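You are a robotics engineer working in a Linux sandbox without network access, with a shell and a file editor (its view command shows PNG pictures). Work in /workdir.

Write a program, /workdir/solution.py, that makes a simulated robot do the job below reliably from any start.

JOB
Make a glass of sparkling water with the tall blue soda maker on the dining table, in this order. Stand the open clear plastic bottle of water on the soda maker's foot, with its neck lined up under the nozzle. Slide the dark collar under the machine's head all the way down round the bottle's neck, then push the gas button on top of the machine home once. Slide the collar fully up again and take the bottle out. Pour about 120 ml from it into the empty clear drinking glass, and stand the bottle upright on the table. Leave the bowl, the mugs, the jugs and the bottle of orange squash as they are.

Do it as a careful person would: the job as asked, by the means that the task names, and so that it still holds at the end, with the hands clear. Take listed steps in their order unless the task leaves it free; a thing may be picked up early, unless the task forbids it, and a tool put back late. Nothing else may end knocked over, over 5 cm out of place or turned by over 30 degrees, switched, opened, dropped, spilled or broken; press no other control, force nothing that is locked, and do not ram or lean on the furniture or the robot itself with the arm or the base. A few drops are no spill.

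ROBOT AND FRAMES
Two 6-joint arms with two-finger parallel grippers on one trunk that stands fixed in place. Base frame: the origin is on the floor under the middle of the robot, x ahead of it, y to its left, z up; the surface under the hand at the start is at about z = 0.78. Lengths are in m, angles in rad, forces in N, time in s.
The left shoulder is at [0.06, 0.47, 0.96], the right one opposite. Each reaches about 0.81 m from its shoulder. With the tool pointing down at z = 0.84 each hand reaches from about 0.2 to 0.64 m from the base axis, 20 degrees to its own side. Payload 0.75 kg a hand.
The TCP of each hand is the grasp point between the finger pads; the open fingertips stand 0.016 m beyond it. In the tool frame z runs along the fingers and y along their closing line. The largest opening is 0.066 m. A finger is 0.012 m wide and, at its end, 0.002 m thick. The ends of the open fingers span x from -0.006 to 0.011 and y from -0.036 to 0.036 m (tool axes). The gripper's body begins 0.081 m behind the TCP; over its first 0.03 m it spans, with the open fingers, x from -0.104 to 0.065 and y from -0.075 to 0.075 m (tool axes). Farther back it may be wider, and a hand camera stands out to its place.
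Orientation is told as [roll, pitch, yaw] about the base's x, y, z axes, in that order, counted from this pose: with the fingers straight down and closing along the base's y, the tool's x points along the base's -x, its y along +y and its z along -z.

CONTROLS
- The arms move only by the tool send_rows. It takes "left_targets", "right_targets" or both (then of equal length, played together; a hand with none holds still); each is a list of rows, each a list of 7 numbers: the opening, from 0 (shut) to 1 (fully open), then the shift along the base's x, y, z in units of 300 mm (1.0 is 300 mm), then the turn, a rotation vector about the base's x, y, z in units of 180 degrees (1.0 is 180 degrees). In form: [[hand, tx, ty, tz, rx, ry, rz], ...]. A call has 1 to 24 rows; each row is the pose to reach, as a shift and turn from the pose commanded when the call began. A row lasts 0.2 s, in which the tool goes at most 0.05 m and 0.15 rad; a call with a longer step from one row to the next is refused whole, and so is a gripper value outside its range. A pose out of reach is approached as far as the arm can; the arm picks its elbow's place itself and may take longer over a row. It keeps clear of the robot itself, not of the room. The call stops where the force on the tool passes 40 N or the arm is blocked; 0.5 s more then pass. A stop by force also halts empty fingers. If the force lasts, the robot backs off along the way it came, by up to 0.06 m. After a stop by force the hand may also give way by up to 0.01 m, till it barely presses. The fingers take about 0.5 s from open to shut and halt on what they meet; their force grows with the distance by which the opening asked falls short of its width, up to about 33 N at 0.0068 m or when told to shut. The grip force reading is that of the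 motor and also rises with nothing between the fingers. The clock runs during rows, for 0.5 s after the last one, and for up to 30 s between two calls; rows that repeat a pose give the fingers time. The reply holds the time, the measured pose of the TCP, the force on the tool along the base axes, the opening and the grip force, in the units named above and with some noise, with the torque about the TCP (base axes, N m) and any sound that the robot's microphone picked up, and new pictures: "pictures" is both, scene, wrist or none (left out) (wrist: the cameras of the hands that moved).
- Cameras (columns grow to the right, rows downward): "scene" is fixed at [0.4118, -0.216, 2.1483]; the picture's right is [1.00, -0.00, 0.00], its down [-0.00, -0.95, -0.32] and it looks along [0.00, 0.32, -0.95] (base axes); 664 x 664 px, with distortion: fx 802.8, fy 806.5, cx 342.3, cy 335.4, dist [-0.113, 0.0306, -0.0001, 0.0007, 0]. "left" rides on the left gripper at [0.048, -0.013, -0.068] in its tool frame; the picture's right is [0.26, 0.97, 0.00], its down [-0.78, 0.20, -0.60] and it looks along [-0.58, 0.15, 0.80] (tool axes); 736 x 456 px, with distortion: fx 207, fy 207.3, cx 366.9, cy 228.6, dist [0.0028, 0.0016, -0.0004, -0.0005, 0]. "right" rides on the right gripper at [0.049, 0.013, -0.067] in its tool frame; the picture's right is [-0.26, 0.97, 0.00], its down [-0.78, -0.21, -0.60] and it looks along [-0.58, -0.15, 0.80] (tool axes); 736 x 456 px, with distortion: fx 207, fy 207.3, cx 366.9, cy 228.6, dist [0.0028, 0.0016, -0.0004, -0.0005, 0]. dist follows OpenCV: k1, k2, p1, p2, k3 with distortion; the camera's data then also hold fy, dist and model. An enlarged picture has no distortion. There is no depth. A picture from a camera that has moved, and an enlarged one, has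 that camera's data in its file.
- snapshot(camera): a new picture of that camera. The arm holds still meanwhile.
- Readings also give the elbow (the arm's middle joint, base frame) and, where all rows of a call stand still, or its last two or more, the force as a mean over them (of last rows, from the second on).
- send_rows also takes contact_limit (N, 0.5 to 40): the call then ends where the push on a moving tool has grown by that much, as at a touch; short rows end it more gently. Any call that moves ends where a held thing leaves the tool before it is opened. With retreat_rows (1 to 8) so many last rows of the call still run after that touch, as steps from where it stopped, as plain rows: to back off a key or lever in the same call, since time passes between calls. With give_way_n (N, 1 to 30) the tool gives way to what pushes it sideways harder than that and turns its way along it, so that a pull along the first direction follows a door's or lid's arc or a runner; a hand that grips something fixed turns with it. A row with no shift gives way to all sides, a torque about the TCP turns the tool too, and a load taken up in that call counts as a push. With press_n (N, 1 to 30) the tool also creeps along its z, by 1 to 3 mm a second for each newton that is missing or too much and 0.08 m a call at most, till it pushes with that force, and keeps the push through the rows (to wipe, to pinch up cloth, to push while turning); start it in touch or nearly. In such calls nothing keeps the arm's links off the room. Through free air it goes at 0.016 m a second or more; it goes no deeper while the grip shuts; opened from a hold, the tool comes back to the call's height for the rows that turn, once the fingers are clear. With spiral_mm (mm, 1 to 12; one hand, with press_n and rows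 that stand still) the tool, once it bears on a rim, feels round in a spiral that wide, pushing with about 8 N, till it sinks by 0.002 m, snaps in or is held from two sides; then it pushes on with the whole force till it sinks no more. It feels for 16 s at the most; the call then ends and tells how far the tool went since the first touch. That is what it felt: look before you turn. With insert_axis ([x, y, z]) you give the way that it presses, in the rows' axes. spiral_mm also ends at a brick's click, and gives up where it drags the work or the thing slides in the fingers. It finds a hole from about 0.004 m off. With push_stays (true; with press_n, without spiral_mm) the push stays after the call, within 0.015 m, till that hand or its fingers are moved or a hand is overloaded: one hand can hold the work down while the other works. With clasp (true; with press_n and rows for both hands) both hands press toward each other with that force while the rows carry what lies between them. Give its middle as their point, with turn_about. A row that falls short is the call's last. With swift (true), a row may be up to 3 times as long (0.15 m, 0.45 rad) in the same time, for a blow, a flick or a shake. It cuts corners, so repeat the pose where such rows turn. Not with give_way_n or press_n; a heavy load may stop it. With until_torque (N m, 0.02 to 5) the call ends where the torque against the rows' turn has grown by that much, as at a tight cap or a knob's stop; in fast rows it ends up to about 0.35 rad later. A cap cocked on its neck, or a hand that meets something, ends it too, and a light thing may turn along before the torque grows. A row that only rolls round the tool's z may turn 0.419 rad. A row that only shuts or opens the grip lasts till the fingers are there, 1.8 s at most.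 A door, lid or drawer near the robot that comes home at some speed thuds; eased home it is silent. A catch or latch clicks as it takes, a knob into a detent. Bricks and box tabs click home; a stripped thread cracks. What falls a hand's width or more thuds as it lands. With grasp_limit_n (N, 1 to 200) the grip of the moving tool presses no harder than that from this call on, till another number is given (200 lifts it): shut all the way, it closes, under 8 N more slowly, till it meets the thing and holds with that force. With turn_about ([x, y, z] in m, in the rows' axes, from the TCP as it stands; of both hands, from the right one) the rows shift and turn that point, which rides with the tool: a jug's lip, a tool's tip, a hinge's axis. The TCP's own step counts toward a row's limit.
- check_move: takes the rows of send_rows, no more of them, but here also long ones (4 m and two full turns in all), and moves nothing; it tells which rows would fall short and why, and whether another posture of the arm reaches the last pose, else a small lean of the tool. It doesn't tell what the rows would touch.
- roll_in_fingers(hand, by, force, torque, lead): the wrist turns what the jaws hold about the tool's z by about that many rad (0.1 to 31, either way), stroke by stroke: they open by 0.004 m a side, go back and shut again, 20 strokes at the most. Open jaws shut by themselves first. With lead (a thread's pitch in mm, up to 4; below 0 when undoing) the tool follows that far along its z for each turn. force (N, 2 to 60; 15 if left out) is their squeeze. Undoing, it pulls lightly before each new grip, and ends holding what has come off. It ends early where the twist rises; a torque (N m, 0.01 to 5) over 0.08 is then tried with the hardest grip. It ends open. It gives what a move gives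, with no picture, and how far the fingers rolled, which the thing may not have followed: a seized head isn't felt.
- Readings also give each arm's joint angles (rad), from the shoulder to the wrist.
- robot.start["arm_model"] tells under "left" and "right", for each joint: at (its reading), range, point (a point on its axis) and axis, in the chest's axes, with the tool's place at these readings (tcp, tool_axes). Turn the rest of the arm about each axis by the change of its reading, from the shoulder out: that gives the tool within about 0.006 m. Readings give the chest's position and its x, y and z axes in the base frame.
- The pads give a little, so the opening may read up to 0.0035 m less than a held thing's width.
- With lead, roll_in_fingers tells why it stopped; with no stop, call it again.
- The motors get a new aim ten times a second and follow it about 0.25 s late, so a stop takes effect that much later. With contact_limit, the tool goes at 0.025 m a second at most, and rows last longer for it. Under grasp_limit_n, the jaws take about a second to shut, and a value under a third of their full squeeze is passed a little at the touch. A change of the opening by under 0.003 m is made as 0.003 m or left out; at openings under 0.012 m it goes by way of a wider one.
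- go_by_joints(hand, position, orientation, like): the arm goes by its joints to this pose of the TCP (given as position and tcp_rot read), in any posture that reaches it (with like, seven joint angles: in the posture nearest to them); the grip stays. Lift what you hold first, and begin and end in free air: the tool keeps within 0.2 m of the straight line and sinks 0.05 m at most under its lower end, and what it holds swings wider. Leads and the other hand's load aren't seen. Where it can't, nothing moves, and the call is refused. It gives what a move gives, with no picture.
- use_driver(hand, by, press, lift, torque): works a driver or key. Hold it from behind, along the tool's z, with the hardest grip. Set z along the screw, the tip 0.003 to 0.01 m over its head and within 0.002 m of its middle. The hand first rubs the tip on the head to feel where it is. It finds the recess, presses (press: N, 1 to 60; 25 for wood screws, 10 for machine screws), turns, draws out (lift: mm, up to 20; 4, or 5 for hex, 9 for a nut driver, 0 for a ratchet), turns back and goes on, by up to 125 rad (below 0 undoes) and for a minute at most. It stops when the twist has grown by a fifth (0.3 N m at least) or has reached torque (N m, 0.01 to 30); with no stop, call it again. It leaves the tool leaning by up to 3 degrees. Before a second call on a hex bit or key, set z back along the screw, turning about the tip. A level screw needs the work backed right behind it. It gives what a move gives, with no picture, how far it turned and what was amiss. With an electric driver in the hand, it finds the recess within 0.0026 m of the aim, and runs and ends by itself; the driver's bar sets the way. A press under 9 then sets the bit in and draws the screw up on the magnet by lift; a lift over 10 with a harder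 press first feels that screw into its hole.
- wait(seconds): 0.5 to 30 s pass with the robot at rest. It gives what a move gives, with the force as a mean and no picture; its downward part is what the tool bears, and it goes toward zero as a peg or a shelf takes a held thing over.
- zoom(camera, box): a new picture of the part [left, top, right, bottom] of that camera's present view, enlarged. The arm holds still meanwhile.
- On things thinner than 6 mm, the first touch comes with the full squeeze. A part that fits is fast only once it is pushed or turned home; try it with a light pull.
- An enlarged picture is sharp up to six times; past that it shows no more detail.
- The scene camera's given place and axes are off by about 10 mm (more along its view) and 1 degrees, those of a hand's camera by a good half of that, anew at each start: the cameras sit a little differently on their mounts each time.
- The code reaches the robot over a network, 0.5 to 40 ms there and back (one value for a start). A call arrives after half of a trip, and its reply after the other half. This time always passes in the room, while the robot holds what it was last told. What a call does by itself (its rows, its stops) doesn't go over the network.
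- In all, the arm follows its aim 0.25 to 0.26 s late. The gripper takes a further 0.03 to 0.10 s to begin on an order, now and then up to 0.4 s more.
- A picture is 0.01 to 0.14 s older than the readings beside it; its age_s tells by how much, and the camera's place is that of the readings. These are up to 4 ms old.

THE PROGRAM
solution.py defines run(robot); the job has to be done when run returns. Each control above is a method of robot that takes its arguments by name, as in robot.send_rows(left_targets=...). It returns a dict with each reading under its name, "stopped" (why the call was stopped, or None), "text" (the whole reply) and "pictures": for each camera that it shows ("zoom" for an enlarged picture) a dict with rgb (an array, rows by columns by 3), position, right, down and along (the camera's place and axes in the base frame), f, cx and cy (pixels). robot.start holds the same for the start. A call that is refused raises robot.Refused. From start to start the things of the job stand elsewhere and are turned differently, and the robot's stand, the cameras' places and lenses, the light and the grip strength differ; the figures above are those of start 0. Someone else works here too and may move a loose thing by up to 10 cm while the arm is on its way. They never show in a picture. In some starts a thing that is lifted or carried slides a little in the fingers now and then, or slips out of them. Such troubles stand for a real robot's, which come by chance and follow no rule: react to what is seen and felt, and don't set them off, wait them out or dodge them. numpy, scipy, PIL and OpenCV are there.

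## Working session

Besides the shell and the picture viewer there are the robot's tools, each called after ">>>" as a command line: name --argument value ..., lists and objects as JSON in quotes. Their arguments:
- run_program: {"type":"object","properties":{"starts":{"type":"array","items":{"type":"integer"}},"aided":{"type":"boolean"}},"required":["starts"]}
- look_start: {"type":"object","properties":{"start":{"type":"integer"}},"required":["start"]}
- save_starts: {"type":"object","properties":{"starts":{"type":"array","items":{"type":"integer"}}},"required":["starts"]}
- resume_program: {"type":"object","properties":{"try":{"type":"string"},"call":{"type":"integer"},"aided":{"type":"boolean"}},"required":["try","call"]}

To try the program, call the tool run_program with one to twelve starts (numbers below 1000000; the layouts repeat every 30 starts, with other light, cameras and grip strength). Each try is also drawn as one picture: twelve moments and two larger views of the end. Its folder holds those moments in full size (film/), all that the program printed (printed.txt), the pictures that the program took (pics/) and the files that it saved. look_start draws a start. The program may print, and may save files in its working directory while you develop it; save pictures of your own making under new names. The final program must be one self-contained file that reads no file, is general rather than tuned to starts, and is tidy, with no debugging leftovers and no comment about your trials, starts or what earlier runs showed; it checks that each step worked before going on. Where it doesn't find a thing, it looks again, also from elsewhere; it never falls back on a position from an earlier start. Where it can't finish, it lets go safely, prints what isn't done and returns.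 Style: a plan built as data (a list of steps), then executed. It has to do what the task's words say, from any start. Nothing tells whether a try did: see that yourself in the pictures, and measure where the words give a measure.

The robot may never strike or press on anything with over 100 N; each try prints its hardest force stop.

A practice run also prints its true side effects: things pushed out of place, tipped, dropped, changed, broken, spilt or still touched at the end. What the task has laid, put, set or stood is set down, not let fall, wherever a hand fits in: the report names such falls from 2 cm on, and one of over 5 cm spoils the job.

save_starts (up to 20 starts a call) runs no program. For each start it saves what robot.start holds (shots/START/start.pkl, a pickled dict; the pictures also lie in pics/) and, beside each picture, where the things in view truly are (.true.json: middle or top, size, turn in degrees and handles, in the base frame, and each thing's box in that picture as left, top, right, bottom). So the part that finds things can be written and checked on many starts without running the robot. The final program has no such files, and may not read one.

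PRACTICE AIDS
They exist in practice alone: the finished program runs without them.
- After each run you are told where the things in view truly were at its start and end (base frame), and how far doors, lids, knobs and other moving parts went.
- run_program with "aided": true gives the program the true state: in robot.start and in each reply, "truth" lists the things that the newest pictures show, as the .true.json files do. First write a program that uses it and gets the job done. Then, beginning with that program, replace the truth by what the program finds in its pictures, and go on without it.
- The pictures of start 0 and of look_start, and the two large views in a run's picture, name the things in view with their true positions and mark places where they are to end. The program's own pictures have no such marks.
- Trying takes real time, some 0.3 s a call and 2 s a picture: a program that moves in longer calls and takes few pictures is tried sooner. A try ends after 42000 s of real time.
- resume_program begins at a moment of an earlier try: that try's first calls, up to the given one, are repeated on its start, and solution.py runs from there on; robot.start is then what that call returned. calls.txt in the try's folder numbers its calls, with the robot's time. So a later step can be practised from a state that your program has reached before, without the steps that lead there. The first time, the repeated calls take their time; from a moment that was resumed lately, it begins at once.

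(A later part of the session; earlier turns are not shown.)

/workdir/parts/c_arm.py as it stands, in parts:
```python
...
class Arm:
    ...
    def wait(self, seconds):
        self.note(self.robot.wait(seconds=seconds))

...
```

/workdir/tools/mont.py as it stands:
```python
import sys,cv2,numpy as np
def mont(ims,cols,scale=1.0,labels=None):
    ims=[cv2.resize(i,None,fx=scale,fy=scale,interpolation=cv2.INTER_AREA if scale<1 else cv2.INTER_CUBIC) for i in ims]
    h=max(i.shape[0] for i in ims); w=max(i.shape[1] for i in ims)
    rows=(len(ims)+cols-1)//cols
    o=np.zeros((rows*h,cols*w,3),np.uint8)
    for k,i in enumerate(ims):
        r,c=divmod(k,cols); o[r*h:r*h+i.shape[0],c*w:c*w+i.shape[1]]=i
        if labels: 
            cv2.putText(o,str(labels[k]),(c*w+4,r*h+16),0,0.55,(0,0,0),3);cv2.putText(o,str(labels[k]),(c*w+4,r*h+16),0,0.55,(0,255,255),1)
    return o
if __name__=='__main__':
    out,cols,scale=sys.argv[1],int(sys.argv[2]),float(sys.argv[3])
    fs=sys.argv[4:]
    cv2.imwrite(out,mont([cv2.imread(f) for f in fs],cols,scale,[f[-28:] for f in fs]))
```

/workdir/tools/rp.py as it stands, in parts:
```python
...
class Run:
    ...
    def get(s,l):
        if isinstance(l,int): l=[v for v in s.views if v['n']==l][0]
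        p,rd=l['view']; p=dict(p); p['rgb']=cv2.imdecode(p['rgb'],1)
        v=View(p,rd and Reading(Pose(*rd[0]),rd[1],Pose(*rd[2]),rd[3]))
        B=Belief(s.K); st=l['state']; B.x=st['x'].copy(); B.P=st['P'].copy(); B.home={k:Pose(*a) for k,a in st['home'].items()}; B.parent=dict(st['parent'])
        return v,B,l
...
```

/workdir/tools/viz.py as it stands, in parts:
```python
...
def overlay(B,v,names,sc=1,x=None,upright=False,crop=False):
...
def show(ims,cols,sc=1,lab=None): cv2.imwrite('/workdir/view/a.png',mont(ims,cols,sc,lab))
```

```bash
cd /workdir; grep -v '^$' runs/009_start0/printed.txt | sed -n 136,175p; ls runs/009_start0 runs/009_start0/film; cat tools/viz.py; grep -n '#' runs/009_start0/printed.txt | head -20
```

```text
   look 170 {'machine': 0.98, 'bottle': 0.66} ('held', [-0.4, -0.2, -0.1], [0.2, -0.7])
      bottle true [-137.0, -22.0, 152.0] tilt 1 err [1.1, -1.3, 0.6] est tilt 0.8; glass true [-69.0, 248.0, 48.0] tilt 0 err [1.5, 0.8, -0.3] est tilt 0.0; collar 0.0015 est 0.0005; m [7.9, 12.4] 1.2 dq [-2.2, -0.0, 0.3, 0.7, -1.3, -5.0]
171 t187 pour0: hand [-72.7, 132.0, 252.6] miss [-2.2, 2.2, 4.4] [-0.3, -0.3, 0.7] lag [-0.4, 0.1, -1.2, -0.6, -1.0, 0.4] F [-13.0, 6.0, -0.0] op 0.0342 33.1
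   look 172 {'machine': 0.81, 'bottle': 0.86} ('held', [-0.3, -0.0, -0.6], [0.2, 0.1])
      bottle true [-76.0, 131.0, 148.0] tilt 0 err [0.5, -0.7, 3.0] est tilt 0.5; glass true [-69.0, 248.0, 48.0] tilt 0 err [1.5, 0.8, -0.3] est tilt 0.0; collar 0.0015 est 0.0005; m [7.9, 12.3] 1.2 dq [-1.9, -0.4, 0.3, 0.8, -1.2, -4.6]
173 t190 tilt20: hand [-68.9, 160.1, 248.3] miss [-0.3, 1.2, -0.3] [1.1, 0.1, 0.3] lag [-0.4, -2.0, 0.1, -0.8, -0.6, 1.7] F [14.0, -8.0, -13.0] op 0.0342 32.9
   look 174 {'machine': 0.73, 'bottle': 0.8, 'glass': 0.0} ('held', [-0.7, -0.2, 0.1], [0.6, -0.1])
      bottle true [-73.0, 127.0, 147.0] tilt 19 err [-2.3, 0.7, -1.3] est tilt 19.1; glass true [-69.0, 248.0, 48.0] tilt 0 err [1.5, 0.8, -0.3] est tilt 0.0; collar 0.0015 est 0.0005; m [7.9, 12.4] 1.2 dq [-2.0, -0.1, 0.8, 0.9, -1.4, -4.5]
175 t193 tilt40: hand [-68.8, 189.5, 226.8] miss [-0.8, -0.8, 4.8] [1.0, -0.6, -0.4] lag [-0.3, -0.1, 0.0, -0.3, -1.0, 2.7] F [2.0, -1.0, 3.0] op 0.0342 32.7
   look 176 {'machine': 0.91, 'bottle': 0.85, 'glass': 0.35} ('held', [-0.7, -0.3, 0.1], [0.5, -0.1])
      bottle true [-70.0, 125.0, 147.0] tilt 39 err [-6.1, 2.6, 1.6] est tilt 38.7; glass true [-69.0, 248.0, 48.0] tilt 0 err [1.6, 0.3, -0.3] est tilt 0.0; collar 0.0015 est 0.0005; m [7.9, 12.3] 1.2 dq [-2.5, -1.5, 1.2, 0.4, 0.2, -4.7]
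177 t195 tilt55: hand [-67.7, 214.0, 186.5] miss [-0.7, -0.8, -0.4] [0.2, 0.2, -0.0] lag [-0.5, 0.0, -0.2, -0.5, -1.2, 2.9] F [4.0, -3.0, 4.0] op 0.0342 32.6
   look 178 {'machine': 1.0, 'bottle': 0.79, 'glass': 0.39} ('held', [-0.4, -0.7, -0.1], [0.5, -0.2])
      bottle true [-68.0, 127.0, 124.0] tilt 55 err [0.2, -3.6, 6.6] est tilt 55.4; glass true [-69.0, 248.0, 48.0] tilt 0 err [2.1, 1.1, -0.4] est tilt 0.0; collar 0.0015 est 0.0005; m [8.0, 12.5] 1.2 dq [-1.3, -1.3, -0.1, 2.6, 1.2, -5.3]
179 t197 tilt65: hand [-65.9, 224.6, 157.2] miss [-0.2, -0.8, 0.1] [-0.2, -0.1, 0.2] lag [-0.7, 0.0, -0.2, -1.0, -1.1, 2.8] F [6.0, -2.0, 4.0] op 0.0342 33.4
   look 180 {'machine': 0.0, 'bottle': 0.77, 'glass': 0.52} ('held', [-0.6, -0.8, -0.2], [0.5, 0.1])
      bottle true [-73.0, 133.0, 108.0] tilt 65 err [1.6, -2.1, -0.2] est tilt 64.6; glass true [-69.0, 248.0, 48.0] tilt 0 err [2.1, 1.0, -0.3] est tilt 0.0; collar 0.0015 est 0.0004; m [8.3, 12.3] 1.2 dq [-1.3, -0.4, -0.5, 2.7, 1.2, -5.6]
181 t199 tilt70: hand [-65.2, 227.9, 141.0] miss [0.3, 1.8, -0.1] [0.0, 0.2, -0.2] lag [-0.3, 0.1, -1.0, -0.4, -1.3, 2.7] F [-10.0, 1.0, 4.0] op 0.0342 33.1
   look 182 {} ('held', [-0.6, -0.8, -0.2], [0.5, 0.1])
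      bottle true [-75.0, 132.0, 106.0] tilt 70 err [2.8, -1.7, 0.1] est tilt 70.0; glass true [-69.0, 248.0, 48.0] tilt 0 err [2.1, 1.0, -0.3] est tilt 0.0; collar 0.0015 est 0.0004; m [8.3, 12.3] 1.2 dq [-1.3, -0.4, -0.5, 2.7, 1.2, -5.6]
   look 184 {'bottle': 0.62, 'glass': 0.53} ('held', [-0.5, -1.0, -0.0], [0.4, 0.1])
      bottle true [-74.0, 132.0, 106.0] tilt 70 err [3.0, -2.0, -0.0] est tilt 69.9; glass true [-69.0, 248.0, 48.0] tilt 0 err [2.2, 0.9, -0.3] est tilt 0.0; collar 0.0015 est 0.0004; m [8.4, 12.2] 1.2 dq [-1.2, -0.3, -0.6, 2.7, 1.2, -5.6]
{'name': 'juice glass', 'centre': [0.521, 0.448, 0.828], 'size': [0.07, 0.068, 0.095], 'yaw': 114.0, 'tilt': 0, 'foot_top_z': [0.78, 0.875], 'n': 184}
185 t204 tilt74: hand [-66.1, 223.3, 142.6] miss [-0.3, -3.8, 0.6] [0.1, -0.1, -0.4] lag [-0.3, -1.8, -0.3, -0.3, -1.3, 2.7] F [11.0, -1.0, -18.0] op 0.0342 32.5
   look 186 {} ('held', [-0.5, -1.0, -0.0], [0.4, 0.1])
      bottle true [-76.0, 126.0, 115.0] tilt 74 err [2.8, -2.6, -0.5] est tilt 73.9; glass true [-69.0, 248.0, 48.0] tilt 0 err [2.2, 0.9, -0.3] est tilt 0.0; collar 0.0015 est 0.0004; m [8.4, 12.2] 1.2 dq [-1.2, -0.3, -0.6, 2.7, 1.2, -5.6]
   look 188 {'bottle': 0.68, 'glass': 0.56} ('held', [-0.4, -1.0, -0.0], [0.4, 0.1])
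      bottle true [-77.0, 126.0, 115.0] tilt 74 err [3.9, -2.0, -0.4] est tilt 74.0; glass true [-69.0, 248.0, 48.0] tilt 0 err [2.2, 1.0, -0.3] est tilt 0.0; collar 0.0015 est 0.0004; m [8.4, 12.2] 1.2 dq [-1.3, -0.2, -0.7, 2.7, 1.1, -5.5]
{'name': 'juice glass', 'centre': [0.521, 0.448, 0.828], 'size': [0.07, 0.068, 0.095], 'yaw': 114.0, 'tilt': 0, 'foot_top_z': [0.78, 0.875], 'n': 188}
189 t208 tilt77: hand [-66.0, 226.8, 141.6] miss [-0.4, -0.9, -1.0] [0.1, 0.1, -0.0] lag [-0.5, -1.8, -0.3, -0.7, -0.8, 3.0] F [9.0, -1.0, -21.0] op 0.0342 32.9
   look 190 {} ('held', [-0.4, -1.0, -0.0], [0.4, 0.1])
      bottle true [-76.0, 127.0, 119.0] tilt 77 err [3.4, -1.5, -0.2] est tilt 76.8; glass true [-69.0, 248.0, 48.0] tilt 0 err [2.2, 1.0, -0.3] est tilt 0.0; collar 0.0015 est 0.0004; m [8.4, 12.2] 1.2 dq [-1.3, -0.2, -0.7, 2.7, 1.1, -5.5]
   look 192 {'bottle': 0.62, 'glass': 0.5} ('held', [-0.1, -1.0, 0.0], [0.5, 0.2])
      bottle true [-77.0, 128.0, 119.0] tilt 77 err [4.0, -2.5, -0.6] est tilt 76.8; glass true [-69.0, 248.0, 48.0] tilt 0 err [2.2, 1.0, -0.3] est tilt 0.0; collar 0.0015 est 0.0004; m [8.4, 12.2] 1.2 dq [-1.3, -0.1, -0.7, 2.7, 1.2, -5.5]
{'name': 'juice glass', 'centre': [0.521, 0.448, 0.828], 'size': [0.07, 0.068, 0.095], 'yaw': 114.0, 'tilt': 0, 'foot_top_z': [0.78, 0.875], 'n': 192}
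193 t212 tilt79: hand [-66.1, 227.8, 142.2] miss [-0.4, -0.7, -0.9] [0.1, 0.2, -0.0] lag [-0.7, -1.7, -1.1, -0.8, -1.0, 3.1] F [-4.0, -0.0, -18.0] op 0.0342 33.2
   look 194 {} ('held', [-0.1, -1.0, 0.0], [0.5, 0.2])
      bottle true [-76.0, 128.0, 124.0] tilt 79 err [3.2, -2.6, -1.0] est tilt 78.9; glass true [-69.0, 248.0, 48.0] tilt 0 err [2.2, 1.0, -0.3] est tilt 0.0; collar 0.0015 est 0.0004; m [8.4, 12.2] 1.2 dq [-1.3, -0.1, -0.7, 2.7, 1.2, -5.5]
   look 196 {'bottle': 0.63, 'glass': 0.46} ('held', [0.1, -1.2, 0.1], [0.1, -0.1])
      bottle true [-76.0, 128.0, 126.0] tilt 79 err [5.2, -2.6, -0.9] est tilt 79.5; glass true [-69.0, 248.0, 48.0] tilt 0 err [2.2, 1.0, -0.3] est tilt 0.0; collar 0.0015 est 0.0004; m [8.4, 12.2] 1.2 dq [-1.4, -0.1, -0.7, 2.7, 1.1, -5.5]
runs/009_start0:
calls.txt
film
film.png
log.pkl
pics
printed.txt
solution.py

runs/009_start0/film:
00_0s.png
01_16s.png
02_42s.png
03_56s.png
04_74s.png
05_86s.png
06_112s.png
07_130s.png
08_154s.png
09_182s.png
10_226s.png
11_254s.png
import cv2,numpy as np,sys
sys.path.insert(0,'/workdir/tools')
from mont import mont
def overlay(B,v,names,sc=1,x=None,upright=False,crop=False):
    im=cv2.resize(v.picture['rgb'][:,:,::-1],None,fx=sc,fy=sc,interpolation=cv2.INTER_CUBIC); allp=[]
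    for n in names:
        o,p,nn,reach=B.lay(v,n,x)
        if not len(p): continue
        off,st=v.nearest_edges(o.kind,p,nn,reach,2); allp.append(p)
        for u,a,b in zip(p,off,st):
            cv2.circle(im,tuple((((u+.5)*sc-.5)*16).astype(int).tolist()),18,(0,255,0) if b>.4 and abs(a)<1.3 else (0,0,255),-1,cv2.LINE_AA,4)
    if crop and allp:
        p=np.vstack(allp)*sc; c=(p.min(0)+p.max(0))/2; im=cv2.getRectSubPix(im,crop,tuple(c))
    if upright and v.told.R[2,1]>.3 and v.reading is not None: im=im[::-1,::-1]
    return np.ascontiguousarray(im)
def show(ims,cols,sc=1,lab=None): cv2.imwrite('/workdir/view/a.png',mont(ims,cols,sc,lab))
95:   # 106 None ['heard: click']
```

View /workdir/runs/009_start0/film.png

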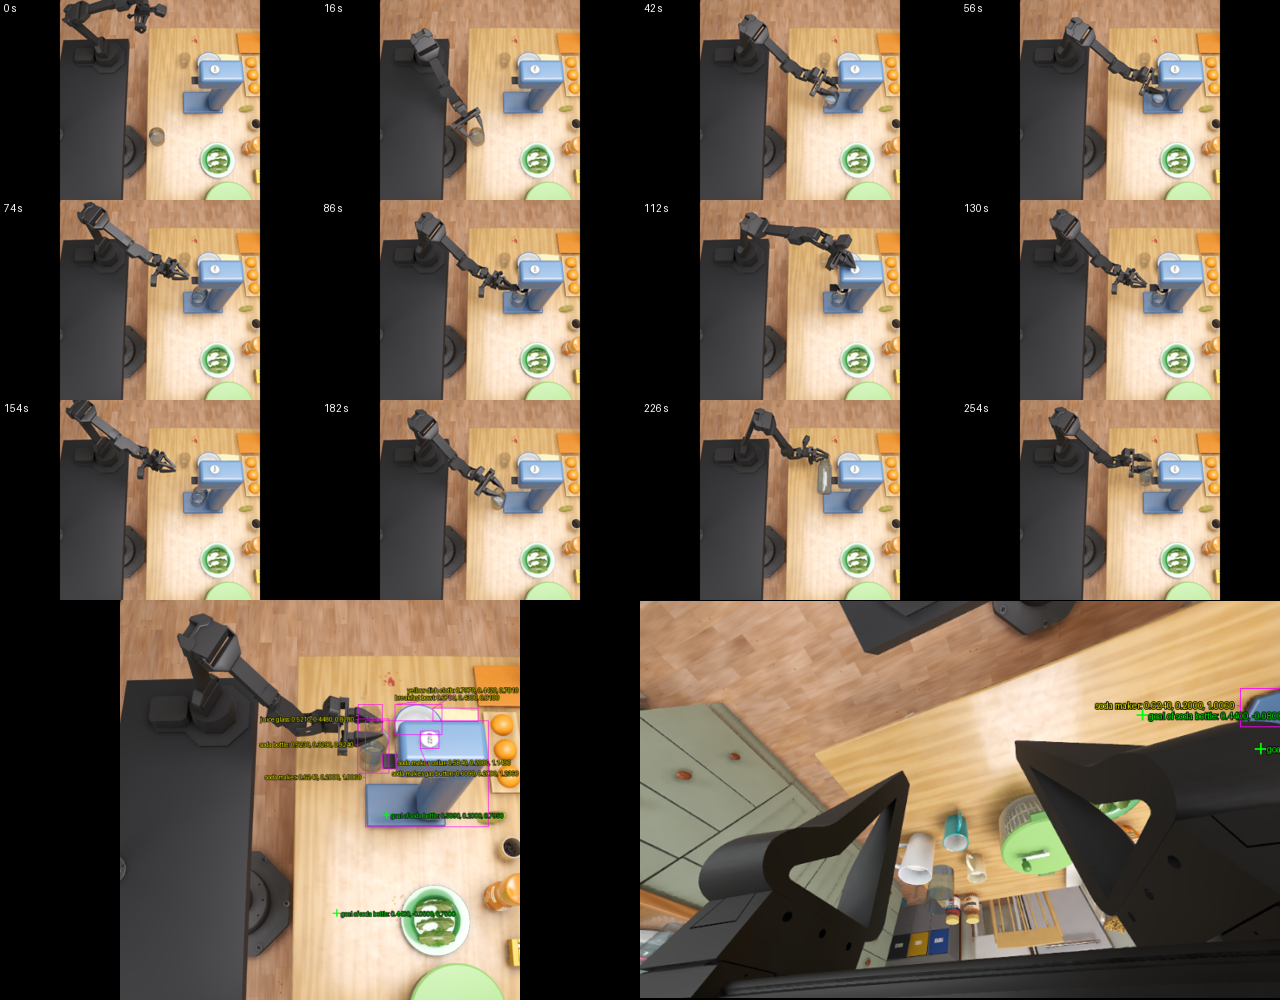

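```bash
cd /workdir; cat > tools/raw.py <<'E'
import sys
from rp import *
R=Run(sys.argv[1]); ims=[];lab=[]; sc=float(sys.argv[3])
for n in sys.argv[4:]:
    v,B,l=R.get(int(n)); ims.append(overlay(B,v,[],sc,upright=True)); lab.append(n)
show(ims,int(sys.argv[2]),1,lab)
E
python3 tools/raw.py 009 2 1 184 200 208 216 220 224 227 235; grep -v '^$' runs/009_start0/printed.txt | sed -n 100,136p | grep -v 'bottle true'
```

```text
   look 109 {} 
111 t116 btn up: hand [12.8, 3.0, 506.8] miss [2.6, -1.7, -6.1] [0.1, 0.5, -1.9] lag [-0.2, -0.5, -0.1, 0.3, -0.2, -0.1] F [-24.0, 11.0, -21.0] op 0.0 23.7
   look 112 {} 
   look 114 {'machine': 0.86} 
   look 117 {'machine': 0.75} 
   look 120 {'machine': 0.72} 
   look 126 {'machine': 0.65, 'collar': 0.66} 
134 t142 tab: hand [-61.5, -1.0, 244.1] miss [0.5, -1.0, -2.4] [0.5, 0.4, 1.1] lag [-0.1, -1.2, -0.7, 0.6, -1.0, -0.1] F [-4.0, 2.0, -6.0] op 0.036 0.0
135 t144 tab shut: hand [-61.0, -0.6, 247.4] miss [1.0, -0.6, 0.9] [0.1, 0.0, 1.4] lag [-0.1, -1.0, -0.6, -0.0, -1.0, 0.2] F [-6.0, 2.0, -2.0] op 0.0062 32.9
136 t145 slide: hand [-61.0, -0.4, 247.8] miss [1.0, -0.4, -17.9] [0.9, 1.8, 1.3] lag [-0.1, -2.6, -1.1, -0.0, -0.6, 0.2] F [-3.0, 1.0, -12.0] op 0.0064 33.2
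137 t147 slide: hand [-61.0, -0.0, 271.2] miss [1.0, 0.0, -13.7] [0.9, 1.9, 1.2] lag [-0.0, -3.6, -1.2, -0.0, -1.6, -0.0] F [7.0, -4.0, -24.0] op 0.0064 32.9
138 t148 slide: hand [-60.9, -0.1, 298.7] miss [1.1, -0.1, -5.4] [0.5, 0.8, 1.2] lag [-0.0, -3.9, -1.2, -0.2, -1.3, 0.1] F [3.0, -2.0, -24.0] op 0.0062 32.8
139 t150 slide: hand [-61.2, 0.0, 319.5] miss [0.8, 0.0, -3.8] [0.4, 0.8, 1.2] lag [-0.0, -4.1, -1.1, -0.4, -1.4, 0.4] F [8.0, -2.0, -22.0] op 0.0062 33.0
140 t151 slide: hand [-61.6, 0.4, 338.9] miss [0.4, 0.5, -3.6] [0.6, 1.0, 0.8] lag [0.2, -4.1, -1.1, 0.3, -1.7, -0.4] F [11.0, -5.0, -21.0] op 0.0064 32.6
   look 141 {} 
   look 144 {'machine': 0.8, 'collar': 0.66, 'bottle': 0.65} 
   look 148 {'machine': 0.86, 'bottle': 0.51} 
   look 150 {'machine': 0.65, 'bottle': 0.63} 
153 t167 at: hand [1.9, 4.9, 233.6] miss [0.7, 0.1, 0.5] [-0.2, -0.1, 1.6] lag [-0.3, 0.1, -1.0, -0.7, 0.3, 0.4] F [-14.0, 7.0, 1.0] op 0.066 0.0
   look 154 {'machine': 0.91, 'bottle': 0.53} 
155 t169 shut: hand [3.0, 3.9, 233.5] miss [1.8, -0.9, 0.4] [-0.5, 0.0, 1.7] lag [-0.2, 0.0, -0.9, -0.7, 0.1, 0.4] F [-13.0, 7.0, 1.0] op 0.0344 33.6
156 t171 lift: hand [3.4, 0.4, 234.0] miss [1.6, 1.5, -4.5] [0.6, 0.3, 1.6] lag [0.2, -2.2, -1.0, -0.1, -0.2, 0.5] F [-6.0, 5.0, -12.0] op 0.0344 32.7
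   look 161 {'machine': 0.92, 'bottle': 0.66} ('held', [-0.1, -0.3, 0.2], [0.3, -0.2])
169 t183 gate: hand [-135.2, -24.1, 255.3] miss [1.1, 1.2, 1.9] [-0.4, -0.2, 1.4] lag [0.3, -2.1, 0.1, 0.3, -1.1, -0.3] F [12.0, -10.0, -12.0] op 0.0342 33.4
   look 170 {'machine': 0.98, 'bottle': 0.66} ('held', [-0.4, -0.2, -0.1], [0.2, -0.7])
```

View /workdir/view/a.png

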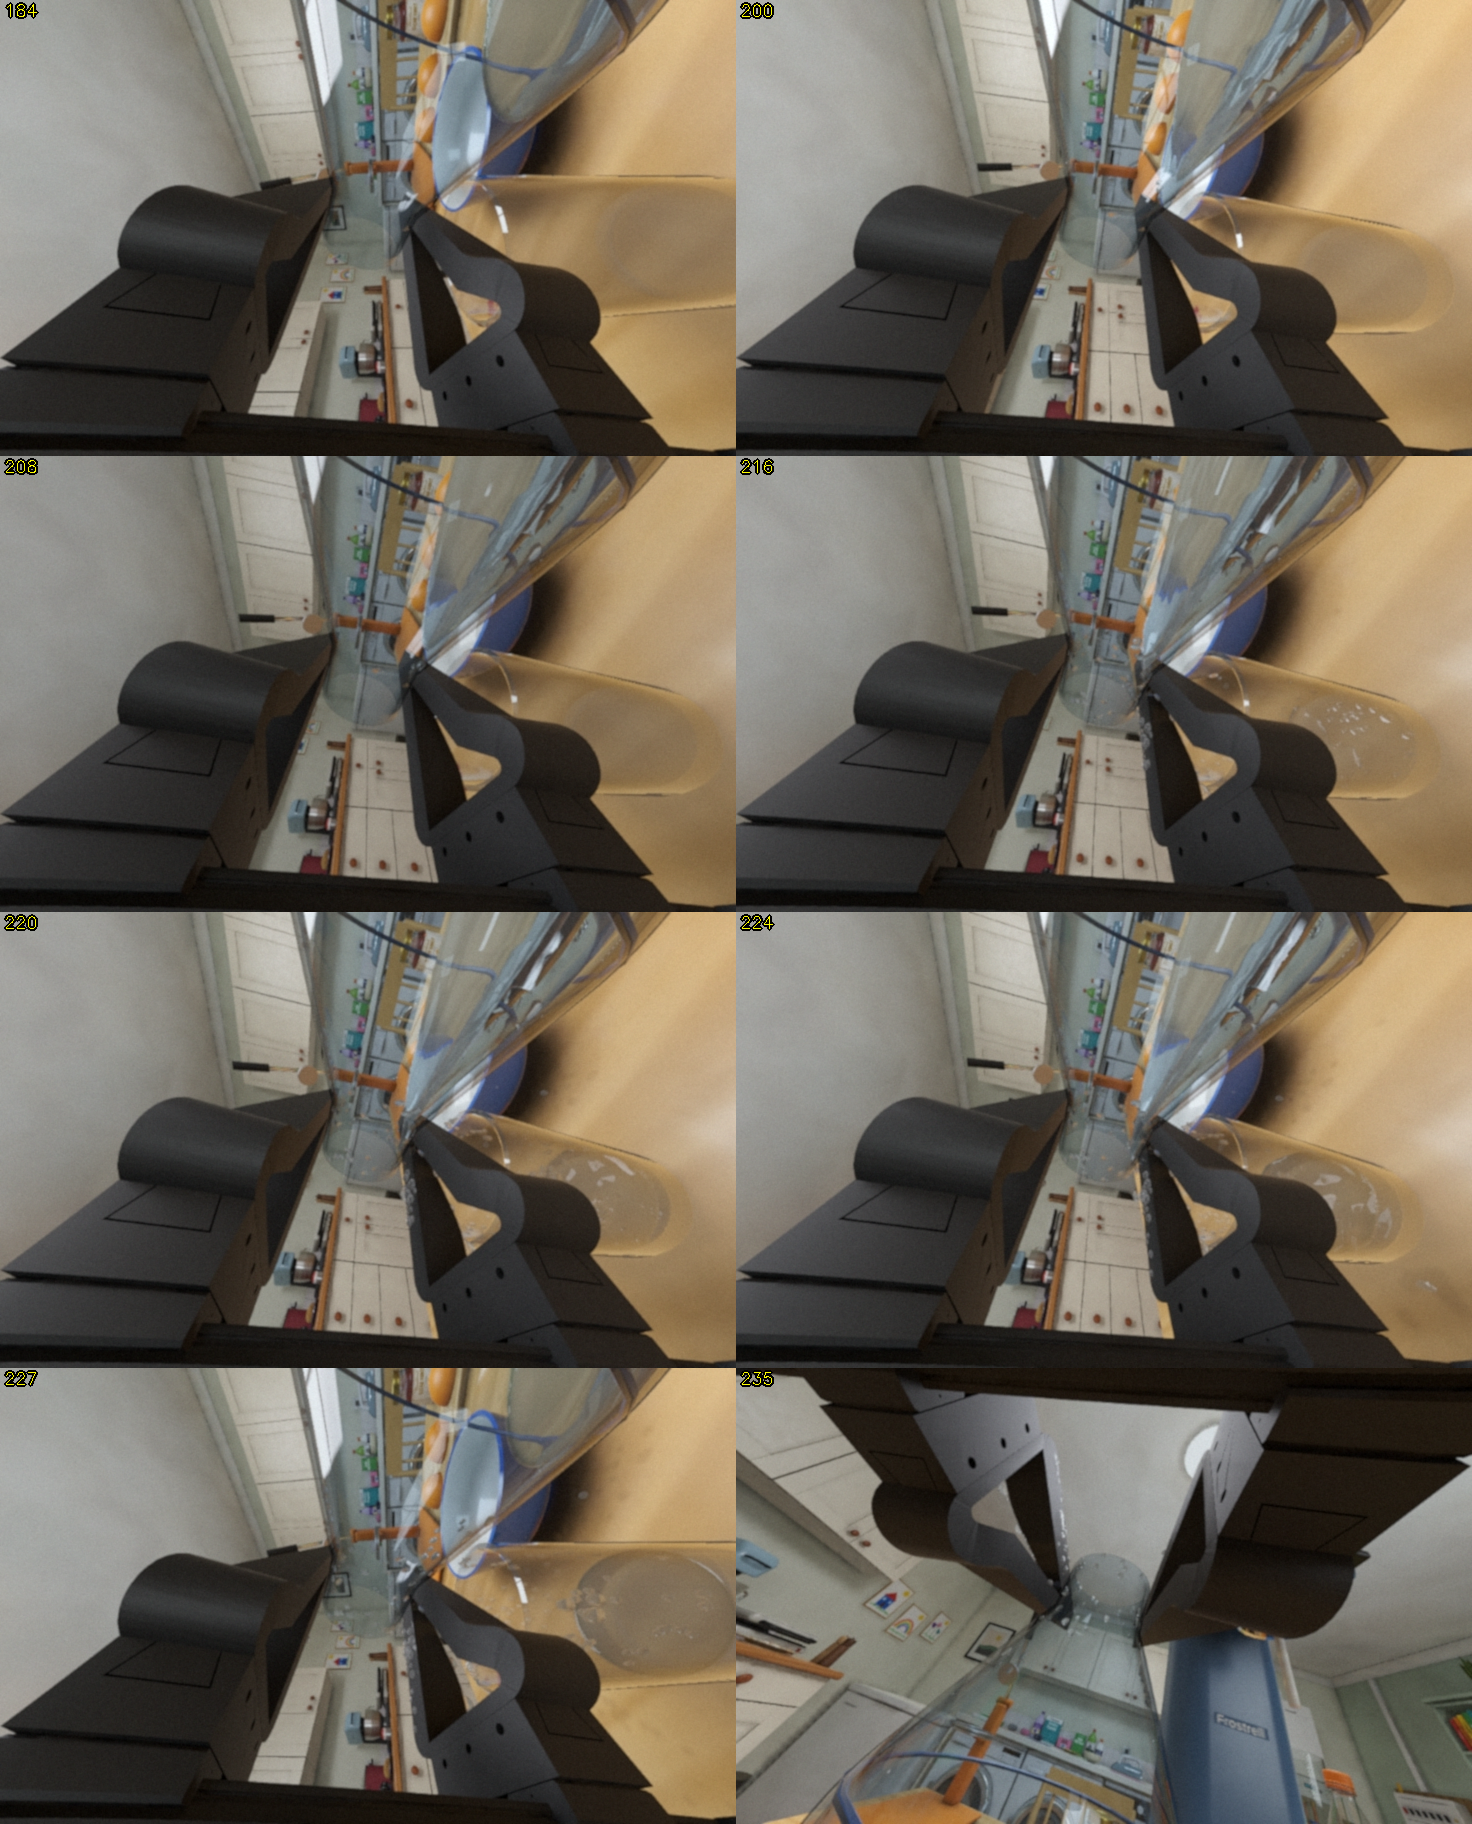

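```bash
cd /workdir; cat > /tmp/c.py <<'E'
import sys; sys.path.insert(0,'/workdir/tools')
from rp import *
R=Run('009'); ims=[];lab=[]
for n in (212,214,216,218,220,222,224,227,229):
    v,B,l=R.get(n); im=v.picture['rgb'][:,:,::-1]
    im=cv2.resize(im[130:420,360:736],None,fx=2,fy=2,interpolation=cv2.INTER_CUBIC); ims.append(np.ascontiguousarray(np.rot90(im,-1))); lab.append(str(n))
show(ims,3,1,lab)
E
python3 /tmp/c.py; ls runs/009_start0/pics | tail -30
```

```text
238_left.json
238_left.png
240_left.json
240_left.png
242_left.json
242_left.png
244_left.json
244_left.png
246_left.json
246_left.png
248_left.json
248_left.png
251_left.json
251_left.png
253_left.json
253_left.png
255_left.json
255_left.png
256_scene.json
256_scene.png
258_left.json
258_left.png
260_left.json
260_left.png
262_left.json
262_left.png
264_left.json
264_left.png
266_left.json
266_left.png
```

View /workdir/view/a.png

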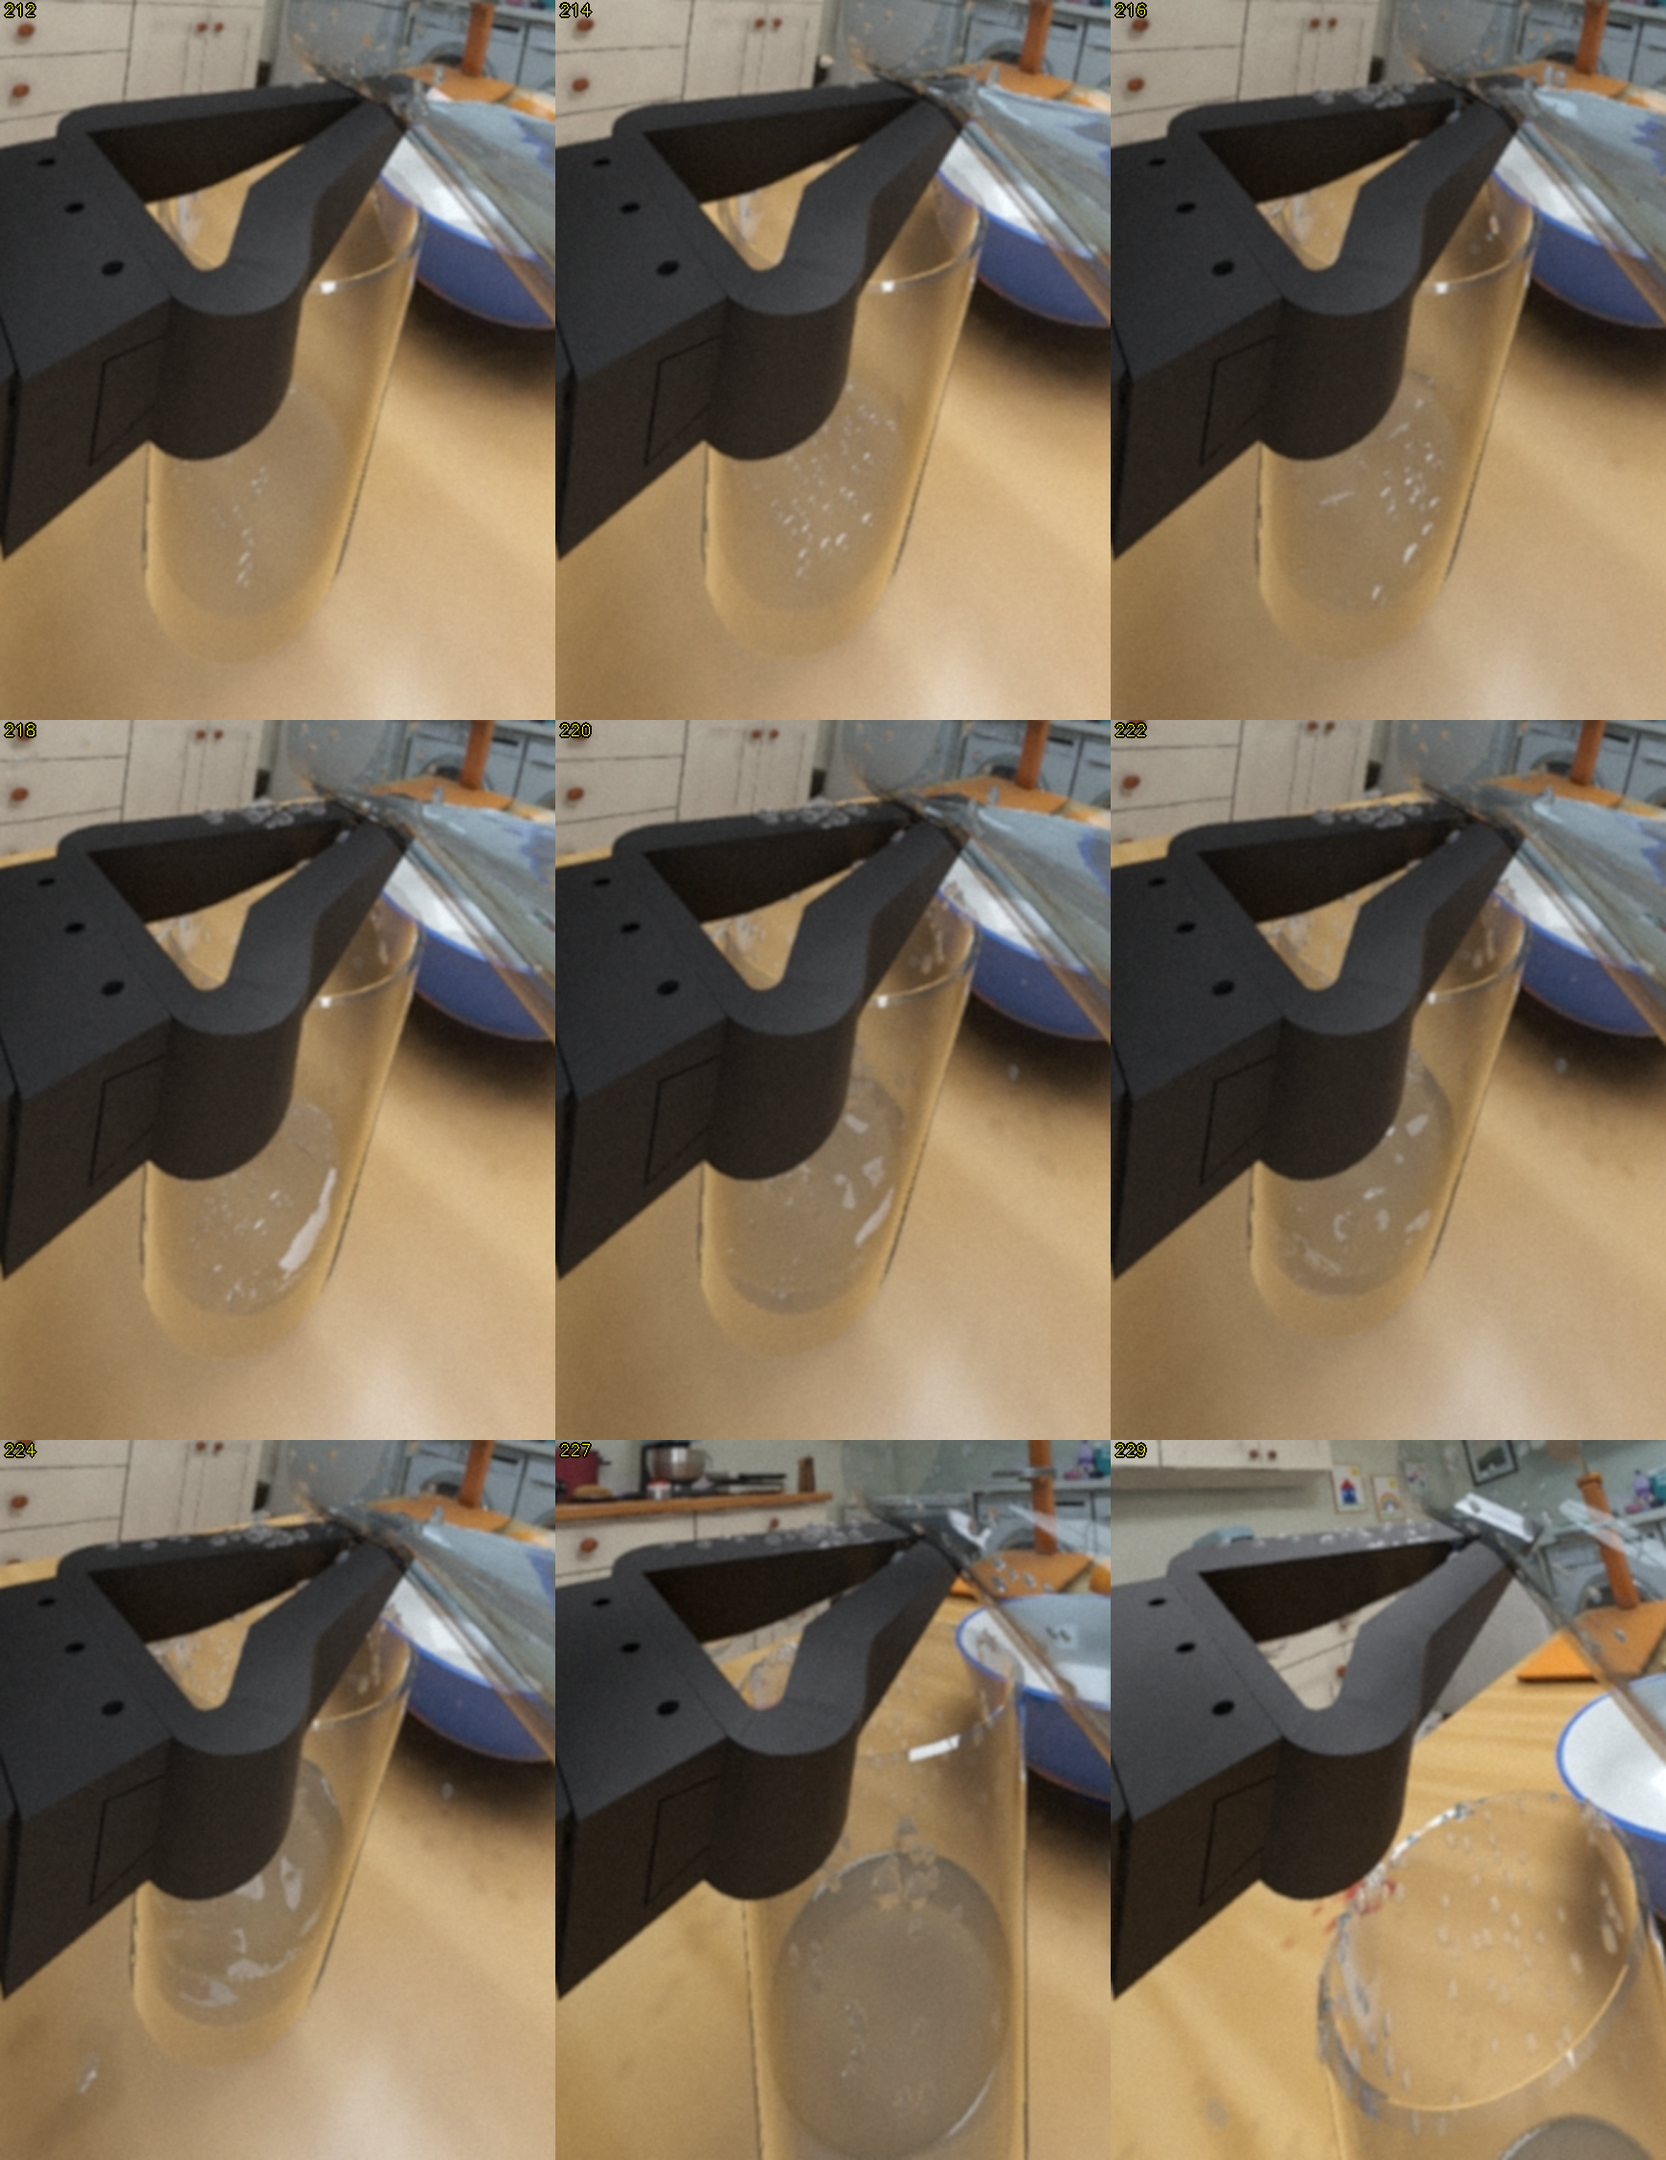

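```bash
cd /workdir; python3 tools/raw.py 009 2 1 87 93 107 114 117 144; python3 - <<'E'
import sys; sys.path.insert(0,'/workdir/tools')
from rp import *
R=Run('009'); K=R.K; print(K.limits, K.points, K.axes, K.tool, K.rest)
for l in R.log:
    if l['k']=='view' and l['n'] in (109,): print(l['truth'].keys()); [print(t) for t in l['truth'].values() if 'soda' in t['name']]
E
sed -n 95,112p runs/009_start0/calls.txt | cut -c1-200; sed -n 205,226p runs/009_start0/calls.txt | cut -c1-120
```

```text
[[-3.05433  3.05433]
 [-1.81514  1.22173]
 [ 0.03491  3.10669]
 [-3.05433  3.05433]
 [-1.8326   2.19911]
 [-3.05433  3.05433]] [[0.0601 0.4702 0.912 ]
 [0.0601 0.4702 0.96  ]
 [0.0177 0.4701 1.2629]
 [0.2075 0.4704 1.3258]
 [0.3024 0.4706 1.3573]
 [0.3015 0.4705 1.2525]] [[ 0.          0.         -1.        ]
 [-0.0016      0.99999872  0.        ]
 [-0.0016      0.99999872  0.        ]
 [-0.94922086 -0.00150003 -0.31460691]
 [-0.0013      0.99999884 -0.0008    ]
 [ 0.00909962  0.00089996  0.99995819]] Pose(p=array([0.3007, 0.4704, 1.1575]), R=array([[-0.99996335,  0.00209619, -0.00830064],
       [ 0.00210366,  0.99999739, -0.00089125],
       [ 0.00829875, -0.00090868, -0.99996515]])) [-0.00157 -0.3351   1.58581  0.00087  1.89997 -0.00419]
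dict_keys(['soda bottle', "soda maker's seat", 'soda maker collar', 'soda maker gas button', 'juice glass', 'dining table', 'soda maker', 'breakfast bowl', 'wet lettuce leaf', 'green side plate', 'wilted lettuce leaf', 'lid', 'yellow dish cloth', 'bottle of squash', 'cup of coffee beans', 'orange half'])
{'name': 'soda bottle', 'centre': [0.59, 0.205, 0.91], 'size': [0.08, 0.078, 0.228], 'yaw': 31.0, 'tilt': 0, 'foot_top_z': [0.796, 1.024], 'n': 109}
{'name': "soda maker's seat", 'top': [0.59, 0.2, 0.795], 'size': [0.084, 0.084], 'yaw': -90.0, 'n': 86}
{'name': 'soda maker collar', 'centre': [0.585, 0.2, 1.058], 'handles': [[0.538, 0.2, 1.03]], 'moves': 'slides', 'axis': [0.0, 0.0, -1.0], 'now': 0.0923, 'shut_open': [0.0, 0.095], 'n': 109}
{'name': 'soda maker gas button', 'centre': [0.61, 0.2, 1.232], 'handles': [[0.61, 0.2, 1.236]], 'moves': 'slides', 'axis': [0.0, 0.0, -1.0], 'now': 0.0036, 'shut_open': [0.0, 0.004], 'n': 109}
{'name': 'soda maker', 'centre': [0.625, 0.2, 1.006], 'size': [0.13, 0.23, 0.452], 'yaw': -90.0, 'tilt': 0, 'foot_top_z': [0.78, 1.232], 'n': 109}
95 105.5 s send_rows
96 106.4 s send_rows
97 107.3 s send_rows
98 108.3 s send_rows
99 108.3 s snapshot
100 109.6 s send_rows
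101 109.6 s snapshot
102 110.8 s send_rows
103 110.8 s snapshot
104 112.0 s send_rows
105 112.0 s snapshot
106 113.2 s send_rows
107 113.2 s snapshot
108 114.8 s wait
109 114.8 s snapshot
110 114.8 s snapshot
111 116.3 s send_rows
112 116.3 s snapshot
205 223.9 s send_rows
206 223.9 s snapshot
207 226.5 s wait
208 226.5 s snapshot
209 228.2 s send_rows
210 228.2 s snapshot
211 230.8 s wait
212 230.8 s snapshot
213 232.2 s send_rows
214 232.2 s snapshot
215 234.8 s wait
216 234.8 s snapshot
217 236.4 s send_rows
218 236.4 s snapshot
219 239.0 s wait
220 239.0 s snapshot
221 240.4 s send_rows
222 240.4 s snapshot
223 242.9 s wait
224 243.0 s snapshot
225 243.2 s snapshot
226 245.2 s send_rows
```

View /workdir/view/a.png

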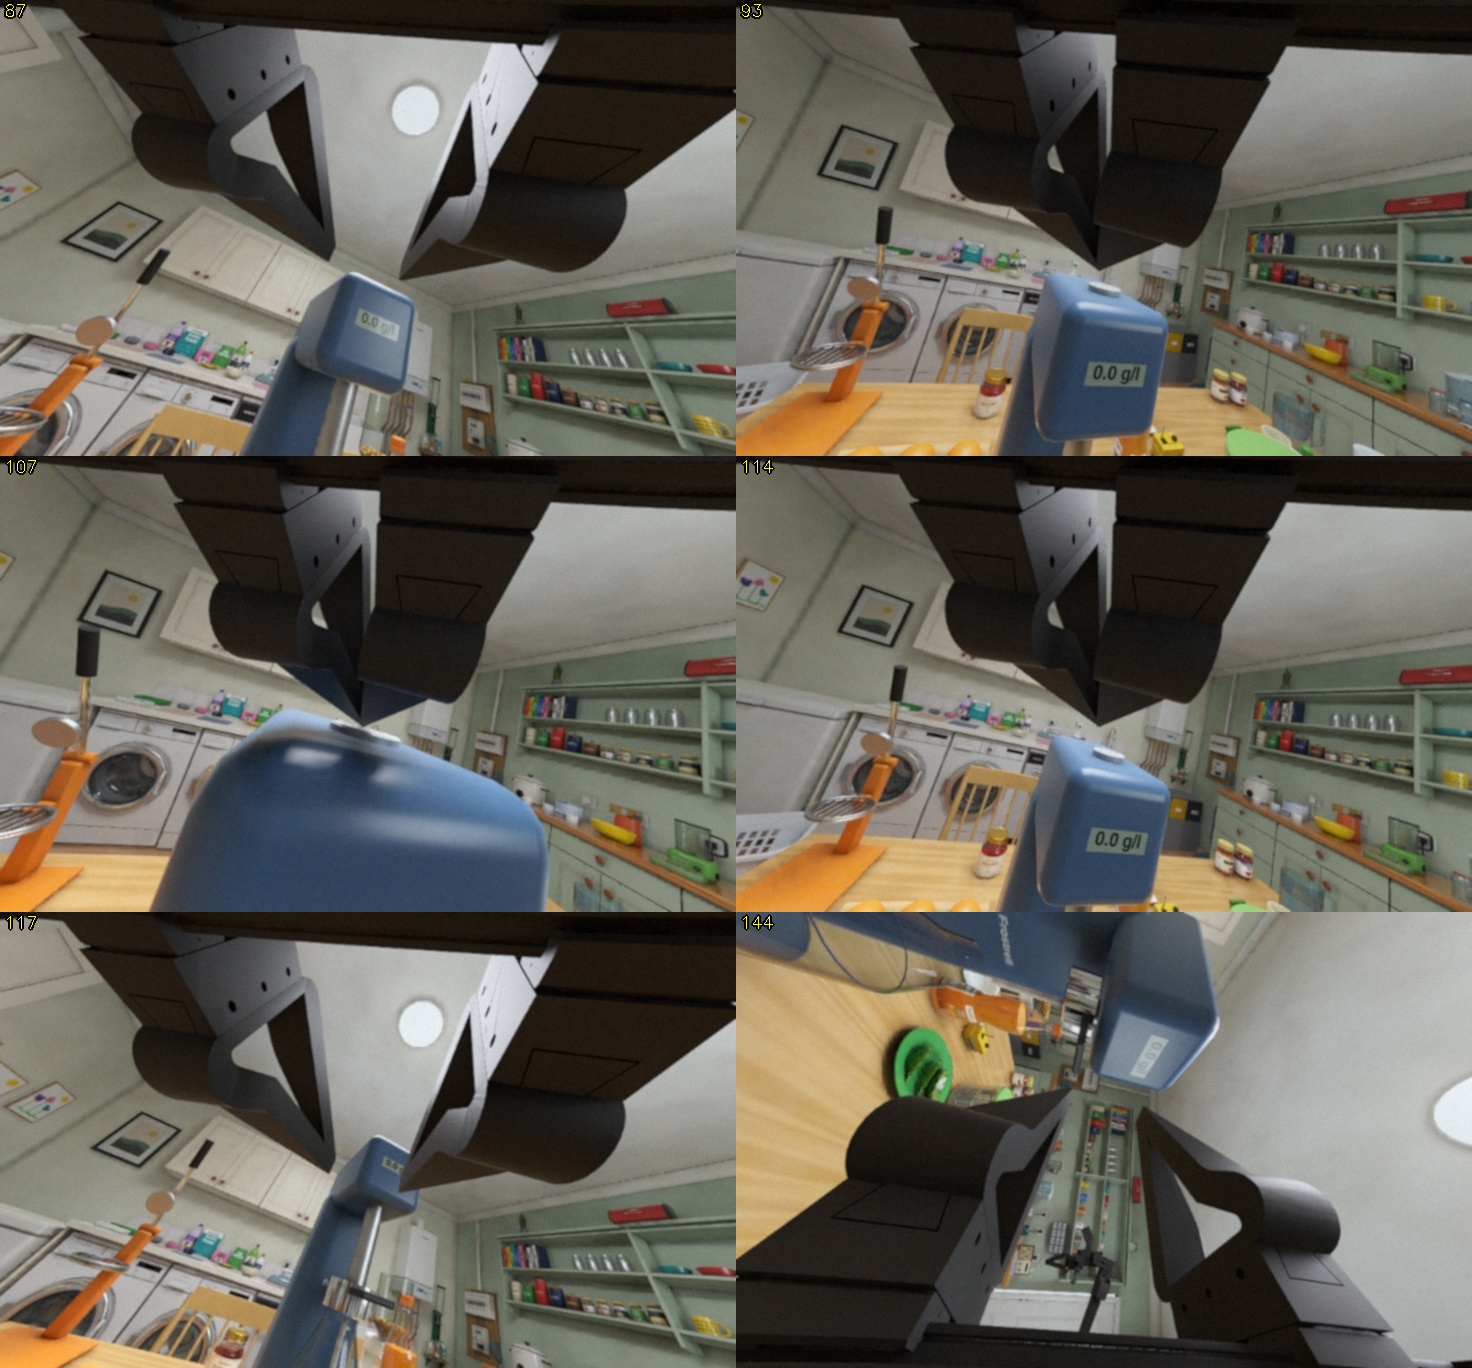

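```bash
cd /workdir; cat > solution.py <<'E'
import numpy as np
def tr(r):
    t={x['name']:x for x in r.get('truth',[])}
    return {k:t[k].get('now') for k in ('soda maker collar','soda maker gas button') if k in t}
def mv(robot,d,n=3,g=0):
    r=robot.send_rows(left_targets=[[g,*(np.array(d)*(i+1)/n/0.3).tolist(),0,0,0] for i in range(n)],pictures='wrist')
    print(d,r['left_position'],r['left_ft_force'],tr(r),[l for l in r['text'].split('\n') if 'heard' in l]); return r
def run(robot):
    try: print(open('/workdir/parts/dev_log.py').read()[:30])
    except Exception as e: print('no read',e)
    for i in range(4): mv(robot,[0,0,-.003])
    r=robot.wait(seconds=2); print([l for l in r['text'].split('\n') if 'heard' in l])
    mv(robot,[0,0,.06]); mv(robot,[-.115,.055,0],5)
    robot.wait(seconds=2); robot.snapshot(camera='left')
E
```

```text
(no output)
```

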